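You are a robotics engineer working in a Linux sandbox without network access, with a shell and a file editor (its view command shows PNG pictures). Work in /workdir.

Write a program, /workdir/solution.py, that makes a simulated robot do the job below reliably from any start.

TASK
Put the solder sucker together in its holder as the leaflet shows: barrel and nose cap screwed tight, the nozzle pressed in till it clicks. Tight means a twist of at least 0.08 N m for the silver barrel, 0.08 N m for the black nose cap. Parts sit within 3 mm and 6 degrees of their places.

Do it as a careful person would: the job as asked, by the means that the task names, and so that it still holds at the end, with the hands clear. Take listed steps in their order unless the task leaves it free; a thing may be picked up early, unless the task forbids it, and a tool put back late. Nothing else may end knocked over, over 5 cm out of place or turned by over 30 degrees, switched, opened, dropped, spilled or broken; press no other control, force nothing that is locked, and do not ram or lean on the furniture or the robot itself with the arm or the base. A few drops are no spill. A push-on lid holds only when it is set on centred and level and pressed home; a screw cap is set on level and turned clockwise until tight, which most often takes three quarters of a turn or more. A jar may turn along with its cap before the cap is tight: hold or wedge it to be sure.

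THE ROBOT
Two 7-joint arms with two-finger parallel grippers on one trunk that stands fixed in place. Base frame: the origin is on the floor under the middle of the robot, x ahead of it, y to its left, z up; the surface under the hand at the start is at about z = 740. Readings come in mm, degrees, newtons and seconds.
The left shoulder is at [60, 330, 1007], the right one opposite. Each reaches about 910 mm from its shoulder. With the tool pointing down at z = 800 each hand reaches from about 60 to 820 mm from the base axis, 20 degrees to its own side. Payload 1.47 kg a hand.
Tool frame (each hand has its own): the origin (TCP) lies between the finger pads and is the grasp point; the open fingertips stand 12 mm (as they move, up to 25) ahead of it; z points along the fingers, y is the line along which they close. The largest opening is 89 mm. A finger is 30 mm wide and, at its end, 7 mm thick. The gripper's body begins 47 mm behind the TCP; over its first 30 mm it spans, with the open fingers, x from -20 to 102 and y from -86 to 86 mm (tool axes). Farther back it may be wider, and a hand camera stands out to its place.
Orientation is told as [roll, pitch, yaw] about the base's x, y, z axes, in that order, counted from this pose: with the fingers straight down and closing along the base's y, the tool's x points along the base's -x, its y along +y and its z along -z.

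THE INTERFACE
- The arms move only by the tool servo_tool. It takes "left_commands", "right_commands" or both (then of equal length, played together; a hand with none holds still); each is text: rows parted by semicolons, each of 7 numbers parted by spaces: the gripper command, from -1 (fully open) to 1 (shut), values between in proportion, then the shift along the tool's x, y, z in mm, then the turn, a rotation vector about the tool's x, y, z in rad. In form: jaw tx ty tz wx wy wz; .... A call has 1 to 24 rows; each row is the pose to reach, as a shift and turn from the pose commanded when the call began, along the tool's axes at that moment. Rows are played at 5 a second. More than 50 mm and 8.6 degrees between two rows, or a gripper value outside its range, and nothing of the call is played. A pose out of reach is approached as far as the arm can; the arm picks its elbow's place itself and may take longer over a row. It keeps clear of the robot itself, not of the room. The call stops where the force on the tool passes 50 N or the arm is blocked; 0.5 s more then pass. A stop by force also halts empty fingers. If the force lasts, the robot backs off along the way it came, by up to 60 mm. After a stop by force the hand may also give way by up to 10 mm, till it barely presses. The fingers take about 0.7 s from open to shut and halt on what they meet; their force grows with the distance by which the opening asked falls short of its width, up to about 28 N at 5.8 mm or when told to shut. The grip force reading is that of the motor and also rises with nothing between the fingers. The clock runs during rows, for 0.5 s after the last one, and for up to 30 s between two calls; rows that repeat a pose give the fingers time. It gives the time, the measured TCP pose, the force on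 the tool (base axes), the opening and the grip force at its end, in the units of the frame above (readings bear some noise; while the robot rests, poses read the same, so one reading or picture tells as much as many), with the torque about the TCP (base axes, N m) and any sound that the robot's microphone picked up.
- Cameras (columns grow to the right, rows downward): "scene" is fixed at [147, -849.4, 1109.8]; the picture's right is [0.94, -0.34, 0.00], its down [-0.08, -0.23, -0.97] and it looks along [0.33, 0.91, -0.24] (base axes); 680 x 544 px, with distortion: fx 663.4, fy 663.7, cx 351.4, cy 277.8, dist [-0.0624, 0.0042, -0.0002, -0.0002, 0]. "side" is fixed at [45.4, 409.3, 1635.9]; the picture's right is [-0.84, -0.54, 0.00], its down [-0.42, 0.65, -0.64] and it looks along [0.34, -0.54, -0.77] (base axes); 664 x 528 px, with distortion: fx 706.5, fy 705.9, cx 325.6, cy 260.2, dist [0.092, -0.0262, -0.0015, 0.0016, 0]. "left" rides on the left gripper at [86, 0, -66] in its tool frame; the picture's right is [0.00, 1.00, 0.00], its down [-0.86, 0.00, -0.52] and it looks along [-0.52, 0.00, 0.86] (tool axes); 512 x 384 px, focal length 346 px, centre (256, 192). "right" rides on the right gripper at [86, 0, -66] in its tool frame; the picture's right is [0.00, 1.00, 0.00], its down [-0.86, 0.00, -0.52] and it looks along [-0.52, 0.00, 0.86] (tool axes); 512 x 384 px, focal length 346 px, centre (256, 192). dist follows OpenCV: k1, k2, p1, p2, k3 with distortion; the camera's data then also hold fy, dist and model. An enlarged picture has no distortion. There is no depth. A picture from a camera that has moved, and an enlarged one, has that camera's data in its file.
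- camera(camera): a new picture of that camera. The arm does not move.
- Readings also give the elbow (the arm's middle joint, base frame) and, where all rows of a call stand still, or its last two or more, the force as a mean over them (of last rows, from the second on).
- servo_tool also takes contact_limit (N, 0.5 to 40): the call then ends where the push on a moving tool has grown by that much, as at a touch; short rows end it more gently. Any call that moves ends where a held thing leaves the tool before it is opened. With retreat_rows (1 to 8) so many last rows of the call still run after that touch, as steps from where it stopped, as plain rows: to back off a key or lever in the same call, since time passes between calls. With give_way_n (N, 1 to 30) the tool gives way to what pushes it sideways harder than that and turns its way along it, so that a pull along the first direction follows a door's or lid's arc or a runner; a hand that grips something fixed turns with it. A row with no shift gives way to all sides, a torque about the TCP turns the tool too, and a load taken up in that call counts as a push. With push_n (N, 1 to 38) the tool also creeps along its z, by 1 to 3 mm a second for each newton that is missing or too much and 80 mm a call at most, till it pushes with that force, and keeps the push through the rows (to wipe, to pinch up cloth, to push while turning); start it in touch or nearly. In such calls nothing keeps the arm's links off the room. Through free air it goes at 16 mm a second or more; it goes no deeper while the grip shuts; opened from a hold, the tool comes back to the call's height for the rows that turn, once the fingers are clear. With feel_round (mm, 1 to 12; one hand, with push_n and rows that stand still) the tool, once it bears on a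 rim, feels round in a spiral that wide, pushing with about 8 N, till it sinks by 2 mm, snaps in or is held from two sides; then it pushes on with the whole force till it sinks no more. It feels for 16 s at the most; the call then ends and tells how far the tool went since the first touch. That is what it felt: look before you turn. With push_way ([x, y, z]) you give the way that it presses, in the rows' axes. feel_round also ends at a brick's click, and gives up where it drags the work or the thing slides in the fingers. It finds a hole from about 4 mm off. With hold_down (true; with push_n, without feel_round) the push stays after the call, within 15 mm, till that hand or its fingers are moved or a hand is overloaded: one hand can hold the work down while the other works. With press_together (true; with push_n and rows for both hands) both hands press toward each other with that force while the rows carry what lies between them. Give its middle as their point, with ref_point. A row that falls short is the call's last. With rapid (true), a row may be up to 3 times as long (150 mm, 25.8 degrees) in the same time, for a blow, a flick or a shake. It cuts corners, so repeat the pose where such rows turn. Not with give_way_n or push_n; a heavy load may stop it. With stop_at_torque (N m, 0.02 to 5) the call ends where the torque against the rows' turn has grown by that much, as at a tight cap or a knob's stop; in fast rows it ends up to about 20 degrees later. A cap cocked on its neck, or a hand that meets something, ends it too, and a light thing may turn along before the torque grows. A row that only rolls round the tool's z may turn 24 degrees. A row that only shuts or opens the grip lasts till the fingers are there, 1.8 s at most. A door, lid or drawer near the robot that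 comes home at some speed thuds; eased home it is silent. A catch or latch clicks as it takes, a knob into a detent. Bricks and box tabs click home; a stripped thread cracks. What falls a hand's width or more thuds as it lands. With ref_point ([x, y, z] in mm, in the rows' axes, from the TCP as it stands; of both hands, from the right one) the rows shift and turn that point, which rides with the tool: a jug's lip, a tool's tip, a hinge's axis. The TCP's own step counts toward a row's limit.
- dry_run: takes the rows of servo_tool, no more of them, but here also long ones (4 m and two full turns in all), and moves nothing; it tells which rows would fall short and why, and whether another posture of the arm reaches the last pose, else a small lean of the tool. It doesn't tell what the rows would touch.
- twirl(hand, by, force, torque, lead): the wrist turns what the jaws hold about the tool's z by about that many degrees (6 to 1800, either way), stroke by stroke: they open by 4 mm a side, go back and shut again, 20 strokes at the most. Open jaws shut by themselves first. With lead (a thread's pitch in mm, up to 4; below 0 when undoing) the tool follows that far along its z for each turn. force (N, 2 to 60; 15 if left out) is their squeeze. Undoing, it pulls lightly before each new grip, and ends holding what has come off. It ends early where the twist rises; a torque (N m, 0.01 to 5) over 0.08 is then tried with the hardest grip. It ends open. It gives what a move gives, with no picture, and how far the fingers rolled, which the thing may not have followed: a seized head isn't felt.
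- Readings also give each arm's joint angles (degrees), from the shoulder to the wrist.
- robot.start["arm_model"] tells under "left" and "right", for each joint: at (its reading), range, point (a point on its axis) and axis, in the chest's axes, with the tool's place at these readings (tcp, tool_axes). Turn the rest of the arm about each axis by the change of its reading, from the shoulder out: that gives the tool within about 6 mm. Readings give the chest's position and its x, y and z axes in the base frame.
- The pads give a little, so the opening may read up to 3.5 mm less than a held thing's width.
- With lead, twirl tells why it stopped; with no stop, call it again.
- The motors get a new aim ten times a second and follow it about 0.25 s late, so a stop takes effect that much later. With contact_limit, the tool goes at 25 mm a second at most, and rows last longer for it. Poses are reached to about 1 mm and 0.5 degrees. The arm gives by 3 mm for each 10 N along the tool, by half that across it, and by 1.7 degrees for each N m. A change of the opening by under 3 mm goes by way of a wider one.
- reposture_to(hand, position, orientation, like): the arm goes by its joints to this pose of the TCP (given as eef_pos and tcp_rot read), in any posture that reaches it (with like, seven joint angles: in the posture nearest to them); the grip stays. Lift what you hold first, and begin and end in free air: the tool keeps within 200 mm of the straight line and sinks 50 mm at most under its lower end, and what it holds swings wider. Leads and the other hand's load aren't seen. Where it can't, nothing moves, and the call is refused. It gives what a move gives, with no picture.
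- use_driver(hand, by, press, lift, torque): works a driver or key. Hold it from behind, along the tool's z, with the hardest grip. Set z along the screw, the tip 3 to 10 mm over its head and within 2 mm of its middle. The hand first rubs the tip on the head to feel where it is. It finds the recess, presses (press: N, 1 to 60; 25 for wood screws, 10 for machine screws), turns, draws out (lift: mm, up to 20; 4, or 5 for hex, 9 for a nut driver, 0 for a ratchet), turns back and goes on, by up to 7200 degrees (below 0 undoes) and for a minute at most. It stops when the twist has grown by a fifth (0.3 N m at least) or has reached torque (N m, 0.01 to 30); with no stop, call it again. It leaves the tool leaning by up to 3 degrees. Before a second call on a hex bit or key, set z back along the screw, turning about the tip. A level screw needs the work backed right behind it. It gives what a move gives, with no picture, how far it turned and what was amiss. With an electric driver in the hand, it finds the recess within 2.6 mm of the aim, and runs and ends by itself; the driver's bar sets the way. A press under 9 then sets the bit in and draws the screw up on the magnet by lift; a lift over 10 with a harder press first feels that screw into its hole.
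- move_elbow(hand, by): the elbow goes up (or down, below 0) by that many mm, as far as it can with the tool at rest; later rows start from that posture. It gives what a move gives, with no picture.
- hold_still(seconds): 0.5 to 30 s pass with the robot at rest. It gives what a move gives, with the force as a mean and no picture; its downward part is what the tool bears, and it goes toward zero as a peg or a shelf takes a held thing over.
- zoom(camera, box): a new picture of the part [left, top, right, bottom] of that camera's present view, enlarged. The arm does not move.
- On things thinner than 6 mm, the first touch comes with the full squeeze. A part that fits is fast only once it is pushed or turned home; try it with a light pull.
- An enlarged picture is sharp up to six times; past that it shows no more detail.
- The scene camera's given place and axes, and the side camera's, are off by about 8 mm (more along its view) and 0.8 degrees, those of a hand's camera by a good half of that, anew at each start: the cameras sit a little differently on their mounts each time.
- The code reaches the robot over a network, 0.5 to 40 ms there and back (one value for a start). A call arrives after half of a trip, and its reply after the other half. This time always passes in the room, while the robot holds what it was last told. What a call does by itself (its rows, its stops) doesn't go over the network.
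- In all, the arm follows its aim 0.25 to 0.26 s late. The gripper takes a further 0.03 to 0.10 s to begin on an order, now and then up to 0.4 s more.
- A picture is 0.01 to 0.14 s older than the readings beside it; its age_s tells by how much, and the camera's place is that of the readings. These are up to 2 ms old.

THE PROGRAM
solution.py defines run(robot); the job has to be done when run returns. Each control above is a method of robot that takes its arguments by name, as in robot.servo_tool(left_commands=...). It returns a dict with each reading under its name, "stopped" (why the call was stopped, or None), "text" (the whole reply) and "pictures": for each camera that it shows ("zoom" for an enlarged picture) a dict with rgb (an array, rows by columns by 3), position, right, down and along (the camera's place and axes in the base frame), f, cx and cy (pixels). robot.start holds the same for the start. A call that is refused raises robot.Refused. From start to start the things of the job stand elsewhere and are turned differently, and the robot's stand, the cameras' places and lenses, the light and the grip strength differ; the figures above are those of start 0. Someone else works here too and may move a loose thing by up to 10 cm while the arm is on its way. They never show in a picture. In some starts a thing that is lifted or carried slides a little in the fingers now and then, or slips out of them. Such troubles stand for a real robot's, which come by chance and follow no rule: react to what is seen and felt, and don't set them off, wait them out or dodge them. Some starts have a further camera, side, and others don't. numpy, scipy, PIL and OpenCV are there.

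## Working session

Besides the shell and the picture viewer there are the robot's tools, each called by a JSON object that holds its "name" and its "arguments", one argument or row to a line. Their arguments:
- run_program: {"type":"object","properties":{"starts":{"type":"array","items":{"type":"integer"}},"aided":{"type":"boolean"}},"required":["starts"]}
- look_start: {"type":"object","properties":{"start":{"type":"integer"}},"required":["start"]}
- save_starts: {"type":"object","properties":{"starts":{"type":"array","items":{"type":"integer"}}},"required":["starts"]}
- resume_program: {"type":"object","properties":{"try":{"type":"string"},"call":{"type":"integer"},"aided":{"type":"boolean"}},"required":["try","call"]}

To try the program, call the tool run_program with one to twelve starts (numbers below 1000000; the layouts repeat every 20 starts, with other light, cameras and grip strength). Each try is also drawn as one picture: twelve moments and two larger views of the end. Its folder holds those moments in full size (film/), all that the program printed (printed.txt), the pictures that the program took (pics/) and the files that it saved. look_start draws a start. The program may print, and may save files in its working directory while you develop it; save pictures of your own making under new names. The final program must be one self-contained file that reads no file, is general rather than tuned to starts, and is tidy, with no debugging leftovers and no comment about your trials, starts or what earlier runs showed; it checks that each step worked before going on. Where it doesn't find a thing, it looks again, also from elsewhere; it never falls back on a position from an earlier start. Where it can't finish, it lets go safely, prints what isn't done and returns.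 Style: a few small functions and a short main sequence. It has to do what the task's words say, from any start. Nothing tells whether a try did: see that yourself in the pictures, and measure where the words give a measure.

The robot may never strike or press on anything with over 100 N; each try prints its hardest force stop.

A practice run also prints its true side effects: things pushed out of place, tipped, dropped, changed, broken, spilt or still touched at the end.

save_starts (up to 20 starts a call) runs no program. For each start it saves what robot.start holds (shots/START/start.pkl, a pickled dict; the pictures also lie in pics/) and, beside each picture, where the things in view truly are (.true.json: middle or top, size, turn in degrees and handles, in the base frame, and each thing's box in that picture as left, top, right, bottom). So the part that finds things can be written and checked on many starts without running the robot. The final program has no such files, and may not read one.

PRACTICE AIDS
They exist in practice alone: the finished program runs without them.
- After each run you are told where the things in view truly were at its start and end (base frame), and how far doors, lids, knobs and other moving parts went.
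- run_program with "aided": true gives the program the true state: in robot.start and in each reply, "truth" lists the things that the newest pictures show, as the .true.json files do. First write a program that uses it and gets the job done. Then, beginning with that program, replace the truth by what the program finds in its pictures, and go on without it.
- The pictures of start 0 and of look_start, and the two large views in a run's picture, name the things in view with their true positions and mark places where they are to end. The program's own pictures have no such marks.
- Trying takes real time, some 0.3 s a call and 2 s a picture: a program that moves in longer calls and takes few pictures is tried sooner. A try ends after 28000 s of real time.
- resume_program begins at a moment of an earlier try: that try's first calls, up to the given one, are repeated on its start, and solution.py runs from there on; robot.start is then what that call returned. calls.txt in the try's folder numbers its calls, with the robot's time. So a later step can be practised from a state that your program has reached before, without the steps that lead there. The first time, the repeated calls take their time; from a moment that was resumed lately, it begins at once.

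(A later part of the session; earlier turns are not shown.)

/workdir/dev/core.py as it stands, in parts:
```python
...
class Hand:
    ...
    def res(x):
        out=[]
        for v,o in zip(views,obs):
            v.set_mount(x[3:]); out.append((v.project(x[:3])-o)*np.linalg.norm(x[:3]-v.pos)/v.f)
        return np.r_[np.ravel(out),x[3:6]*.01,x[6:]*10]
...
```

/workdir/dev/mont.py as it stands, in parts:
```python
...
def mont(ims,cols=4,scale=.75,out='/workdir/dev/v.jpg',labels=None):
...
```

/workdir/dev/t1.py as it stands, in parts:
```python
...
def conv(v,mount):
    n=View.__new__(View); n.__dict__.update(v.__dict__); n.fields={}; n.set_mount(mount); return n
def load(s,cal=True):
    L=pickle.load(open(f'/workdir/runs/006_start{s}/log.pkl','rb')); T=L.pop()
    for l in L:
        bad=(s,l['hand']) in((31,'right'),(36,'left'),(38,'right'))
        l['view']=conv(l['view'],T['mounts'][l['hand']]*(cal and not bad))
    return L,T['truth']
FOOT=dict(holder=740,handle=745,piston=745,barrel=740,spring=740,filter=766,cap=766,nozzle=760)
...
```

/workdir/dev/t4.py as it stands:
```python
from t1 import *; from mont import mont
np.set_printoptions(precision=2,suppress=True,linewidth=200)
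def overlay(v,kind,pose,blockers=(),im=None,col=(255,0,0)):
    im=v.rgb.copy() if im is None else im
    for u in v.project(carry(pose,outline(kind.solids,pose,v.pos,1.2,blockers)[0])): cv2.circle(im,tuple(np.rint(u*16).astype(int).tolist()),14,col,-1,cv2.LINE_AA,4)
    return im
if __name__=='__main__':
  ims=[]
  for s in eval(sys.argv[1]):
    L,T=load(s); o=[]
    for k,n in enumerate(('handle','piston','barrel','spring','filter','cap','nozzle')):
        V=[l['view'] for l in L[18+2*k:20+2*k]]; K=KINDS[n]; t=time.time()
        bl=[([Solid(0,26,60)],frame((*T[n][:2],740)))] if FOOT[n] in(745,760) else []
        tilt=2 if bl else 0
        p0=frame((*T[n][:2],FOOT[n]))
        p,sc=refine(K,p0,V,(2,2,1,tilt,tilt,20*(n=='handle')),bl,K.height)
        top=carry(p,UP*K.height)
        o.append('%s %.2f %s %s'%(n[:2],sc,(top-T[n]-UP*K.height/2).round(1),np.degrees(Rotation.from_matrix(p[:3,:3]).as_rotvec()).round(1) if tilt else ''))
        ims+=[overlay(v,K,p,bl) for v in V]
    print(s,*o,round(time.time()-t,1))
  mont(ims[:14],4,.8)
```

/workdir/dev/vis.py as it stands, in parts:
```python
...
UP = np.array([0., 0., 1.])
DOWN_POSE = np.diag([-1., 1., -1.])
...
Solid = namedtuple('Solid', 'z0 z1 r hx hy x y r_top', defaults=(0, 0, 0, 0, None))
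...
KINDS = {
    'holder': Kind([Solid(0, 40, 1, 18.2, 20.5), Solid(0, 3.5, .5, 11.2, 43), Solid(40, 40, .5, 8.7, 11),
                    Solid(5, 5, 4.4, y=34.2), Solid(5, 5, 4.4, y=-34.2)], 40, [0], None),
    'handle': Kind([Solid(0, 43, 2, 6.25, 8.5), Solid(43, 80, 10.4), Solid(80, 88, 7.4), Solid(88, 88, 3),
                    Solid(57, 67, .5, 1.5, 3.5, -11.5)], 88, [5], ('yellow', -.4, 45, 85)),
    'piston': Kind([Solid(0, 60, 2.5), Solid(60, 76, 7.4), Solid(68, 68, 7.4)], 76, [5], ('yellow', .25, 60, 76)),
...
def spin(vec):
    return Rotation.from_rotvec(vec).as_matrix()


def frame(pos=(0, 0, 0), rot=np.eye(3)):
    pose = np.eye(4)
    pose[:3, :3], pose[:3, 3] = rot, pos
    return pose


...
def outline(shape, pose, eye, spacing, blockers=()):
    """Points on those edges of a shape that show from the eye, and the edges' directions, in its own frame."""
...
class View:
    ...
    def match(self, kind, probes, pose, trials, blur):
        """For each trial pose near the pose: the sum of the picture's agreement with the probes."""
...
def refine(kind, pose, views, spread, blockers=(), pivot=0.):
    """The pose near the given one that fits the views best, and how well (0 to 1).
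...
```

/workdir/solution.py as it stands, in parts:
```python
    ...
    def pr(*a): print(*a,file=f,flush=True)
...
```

View /workdir/dev/v.jpg

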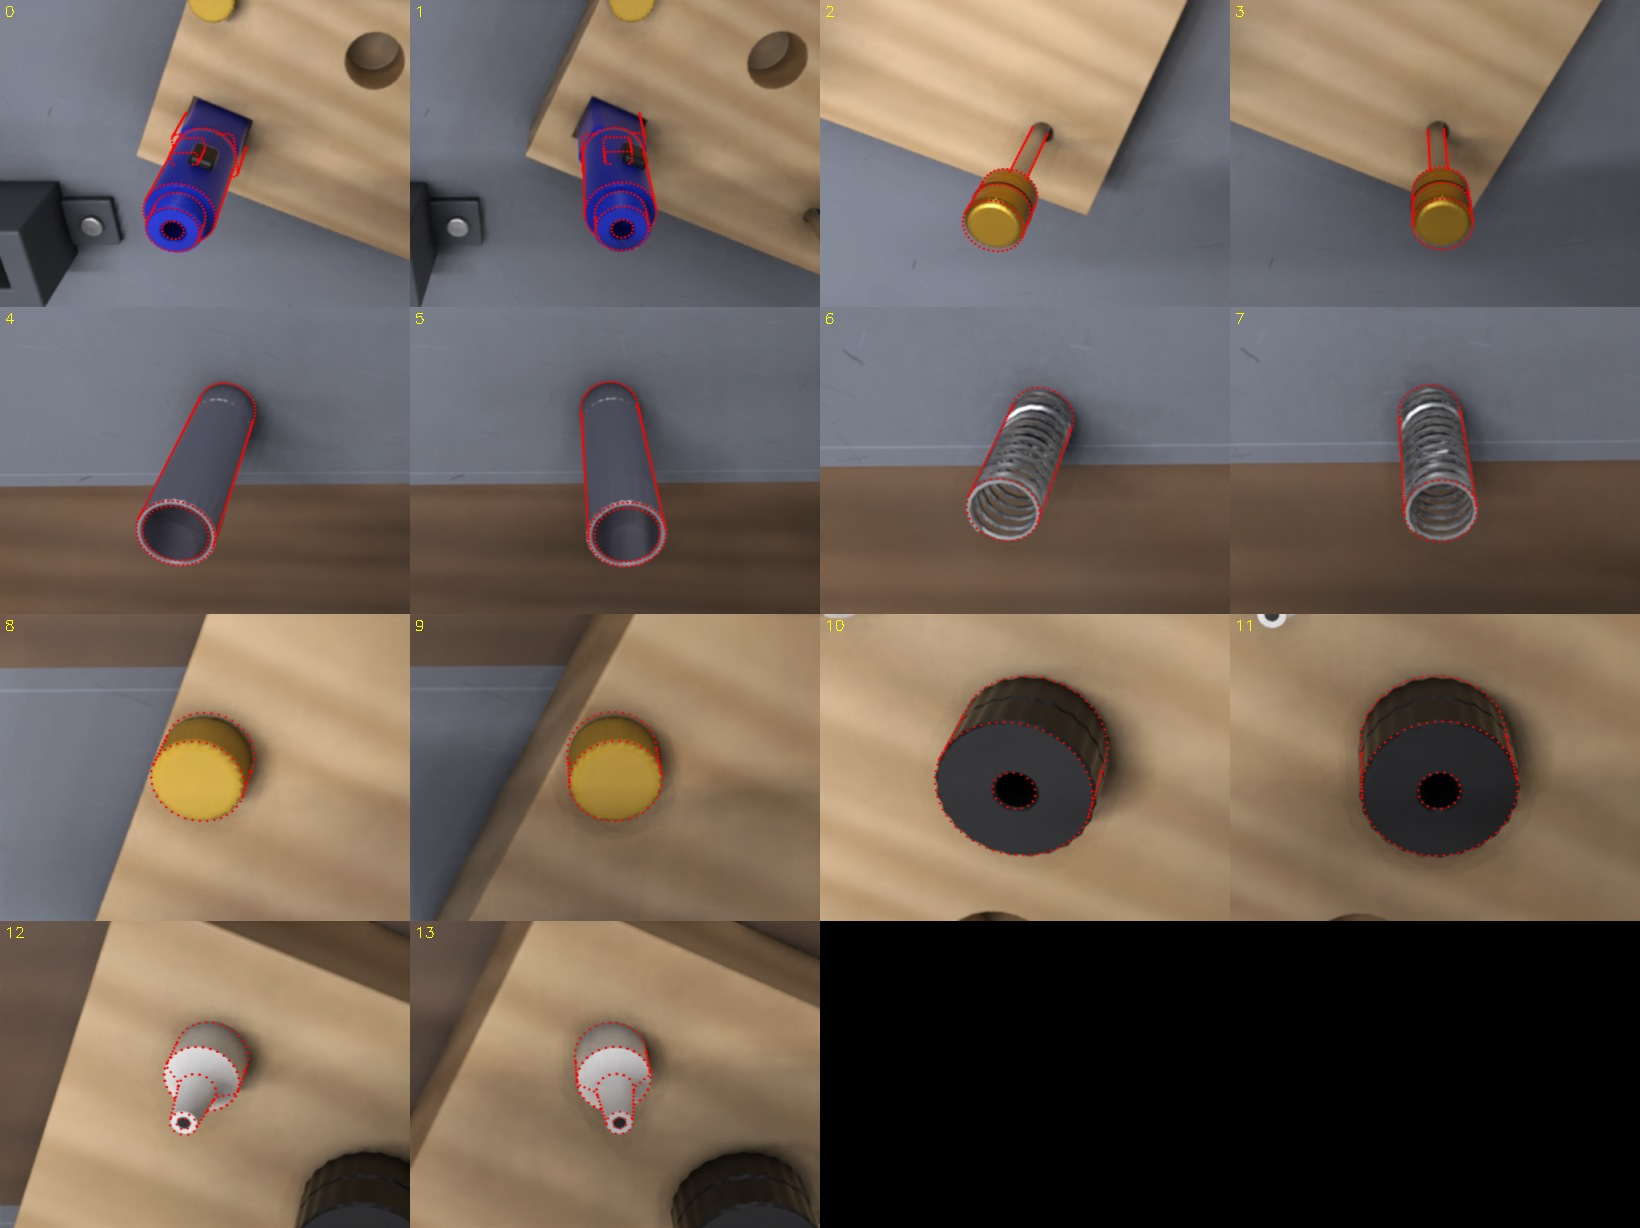

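```bash
cd /workdir/dev && cat > t5.py <<'E'
from t4 import *
import vis
from core import attitude
FING=lambda g:[Solid(-40,26,.5,14.5,3,0,s*(g/2+3.5)) for s in(1,-1)]+[Solid(-40,20,.5,8,3,0,s*(g/2+10)) for s in(1,-1)]
def data(n):
    k=('handle','piston','barrel','spring','filter','cap','nozzle').index(n); K=KINDS[n]; D=[]
    for s in (20,21,25,29,30,35,37,39):
        L,T=CACHE[s]; V=[l['view'] for l in L[18+2*k:20+2*k]]
        bl=[([Solid(0,26,60)],frame((*T[n][:2],740)))] if FOOT[n] in(745,760) else []
        tilt=2 if n=='piston' else .3 if bl else 0; sp=(1,1,.4,tilt,tilt,6*(n=='handle'))
        if n=='nozzle': V=V+[l['view'] for l in L[11:18]]
        p,sc=max((refine(K,frame((*T[n][:2],FOOT[n]),spin(UP*np.radians(y))),V,sp,bl,K.height) for y in (range(-45,46,15) if n=='handle' else [0])),key=lambda r:r[1])
        D.append([V,p,bl,sp])
    return D
def side(n):
    import prof
    K=KINDS[n]; ls=[l for l in prof.L if l['tag'] in(n,n+'L',n+'t')]; V=[]; depth=dict(handle=24,piston=10,barrel=14,spring=10,filter=5,cap=8,nozzle=16)[n]
    for l in ls:
        v=conv(l['view'],prof.mounts[l['hand']]); p,R,g=l['poses']['left']; 
        v.pos=R.T@(v.pos-p); v.matrix=v.matrix@frame(p,R); V.append(v)
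    bl=[(FING(g)+[Solid(-98,-64,1,20,25,92)],np.eye(4))]
    p=frame((0,0,24-depth+K.height),DOWN_POSE); sp=(1.5,.5,1.5,1,2,10*(n=='handle'))
    p,sc=refine(K,p,V,sp,bl,K.height)
    return [V,p,bl,sp]
def score(K,D):
    t=0
    for V,p,bl,sp in D:
        a=[v.match(K,pr,p,p[None],.2) for v in V for pr in [outline(K.solids,p,v.pos,.7,bl)] if len(pr[0])]
        t+=sum(x[0][0] for x in a)/sum(x[1] for x in a)
    return t/len(D)
if __name__=='__main__':
  CACHE={s:load(s) for s in (20,21,25,29,30,35,37,39)}
  ims=[]
  for n in sys.argv[1:]:
    D=data(n)+[side(n)]; K=KINDS[n]
    for it in range(3):
        for i,so in enumerate(K.solids):
            for f in ([('z0',),('z1',)] if so.z1>so.z0 else [('z0','z1')])+[(f,) for f in('r','hx','hy','x','r_top') if getattr(so,f)]:
                so=K.solids[i]; res=[]
                if f==('z0',) and so.z0==0: continue
                for d in (0,-.6,-.3,-.12,.12,.3,.6):
                    K.solids[i]=so._replace(**{g:round(getattr(so,g)+d,2) for g in f}); res.append((score(K,D[:4])+score(K,D[-1:])*.7-abs(d)*.002,K.solids[i]))
                K.solids[i]=max(res,key=lambda r:r[0])[1]
        for d in D: d[1],sc=refine(K,d[1],d[0],np.array(d[3])*.5,d[2],K.height)
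    print(n,round(score(K,D),3),round(sc,2),[tuple(s) for s in K.solids],D[-1][1][:3,3],np.degrees([Rotation.from_matrix(d[1][:3,:3]).as_rotvec() for d in D[:3]]).ravel())
    ims+=[overlay(v,K,d[1],d[2]) for d in (D[0],D[-1]) for v in d[0][:2 if d is D[0] else 6]]
  mont(ims,4,.8)
E
python t5.py handle piston
```

```text
right [441.95  71.91 788.18   3.25  -2.39   0.41] [ 0.17  0.18 -0.04] res [-0.11 -0.02  0.04  0.01  0.04 -0.01  0.02  0.02  0.01 -0.01  0.01 -0.01 -0.02  0.03]
left [442.02  71.96 787.82 -12.15  -1.93  10.18] [-0.12  0.02 -0.13] res [-0.02 -0.08  0.01  0.02 -0.    0.06  0.01  0.04  0.17 -0.02 -0.12 -0.03 -0.03  0.  ]
handle 0.475 0.35 [(0, 42.1, 1.7, 5.65, 8.62, 0, 0, None), (43, 79.4, 10.4, 0, 0, 0, 0, None), (79.94, 87.58, 7.94, 0, 0, 0, 0, None), (88, 88, 3.3, 0, 0, 0, 0, None), (57.84, 66.4, 0.5, 0.9, 3.2, -10.9, 0, None)] [-1.92  0.46 87.32] [  0.12  -0.11 -25.62   0.23  -0.34  -8.52   0.05  -0.33 -16.3 ]
piston 0.504 0.38 [(0, 60.12, 2.5, 0, 0, 0, 0, None), (60.36, 74.68, 7.52, 0, 0, 0, 0, None), (68.0, 68.0, 7.88, 0, 0, 0, 0, None)] [-0.6   2.18 90.77] [ 1.74 -1.94 -0.01  2.31 -1.44 -0.01  1.79 -1.57 -0.  ]
```

View /workdir/dev/v.jpg

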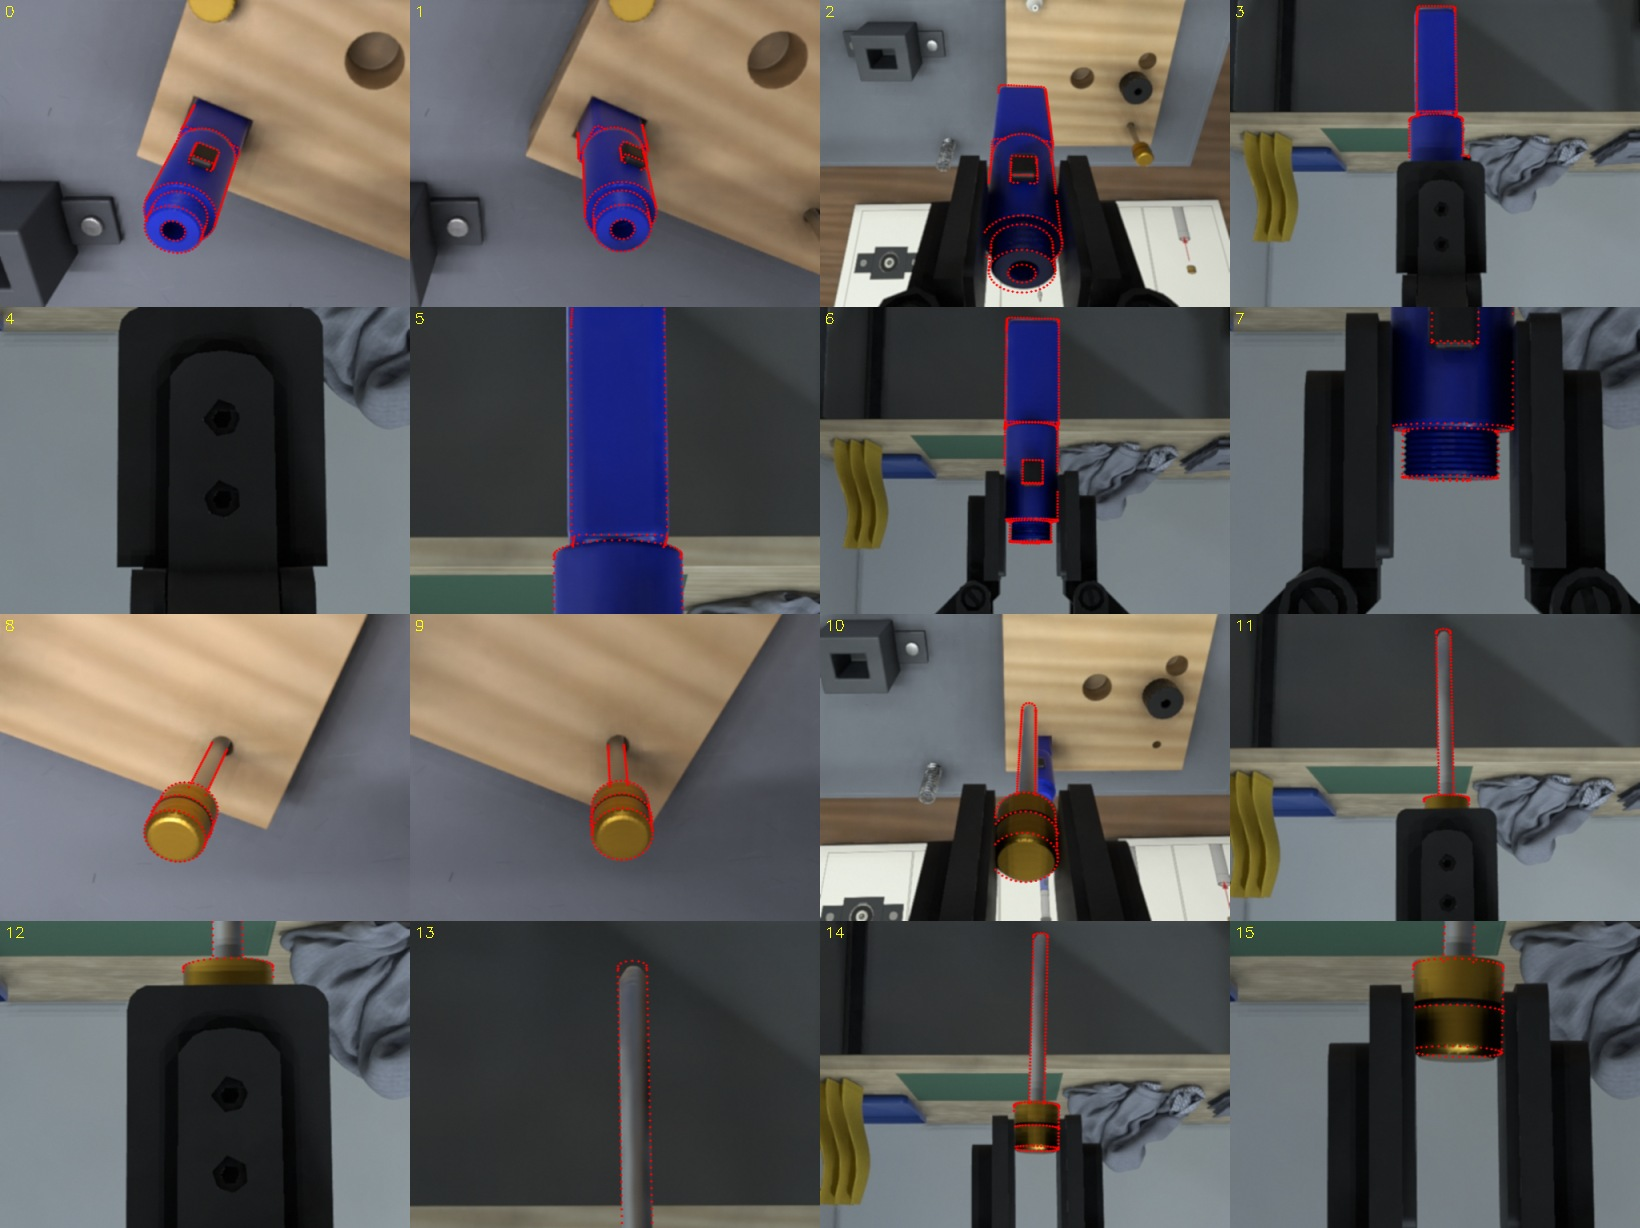

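```bash
cd /workdir/dev && python t5.py barrel spring filter cap nozzle | tail -5; python - <<'E'
import cv2
a=cv2.imread('/workdir/dev/v.jpg'); print(a.shape); cv2.imwrite('/workdir/dev/v.jpg',cv2.resize(a,None,fx=.62,fy=.62,interpolation=cv2.INTER_AREA))
E
```

```text
barrel 0.511 0.42 [(0, 74.76, 9.74, 0, 0, 0, 0, None), (74.76, 74.76, 8.42, 0, 0, 0, 0, None)] [-0.89 -0.21 85.84] [0. 0. 0. 0. 0. 0. 0. 0. 0.]
spring 0.399 0.21 [(0, 40, 6.5, 0, 0, 0, 0, None)] [ 0.41 -0.9  55.52] [0. 0. 0. 0. 0. 0. 0. 0. 0.]
filter 0.503 0.29 [(0, 9.64, 7.33, 0, 0, 0, 0, None)] [ 0.99 -0.23 28.46] [0. 0. 0. 0. 0. 0. 0. 0. 0.]
cap 0.464 0.29 [(0, 15.88, 12.44, 0, 0, 0, 0, None), (16.12, 16.12, 3.18, 0, 0, 0, 0, None)] [-0.35 -0.15 31.79] [0. 0. 0. 0. 0. 0. 0. 0. 0.]
nozzle 0.512 0.26 [(0, 5.7, 2.4, 0, 0, 0, 0, None), (6, 14.62, 6, 0, 0, 0, 0, None), (14.62, 18.24, 6, 0, 0, 0, 0, 1.92), (17.4, 27.7, 3.12, 0, 0, 0, 0, 2), (27.76, 27.76, 1, 0, 0, 0, 0, None)] [ 0.46 -0.05 37.13] [-0.03  0.   -0.    0.03  0.03  0.   -0.05 -0.05 -0.  ]
(2763, 1640, 3)
```

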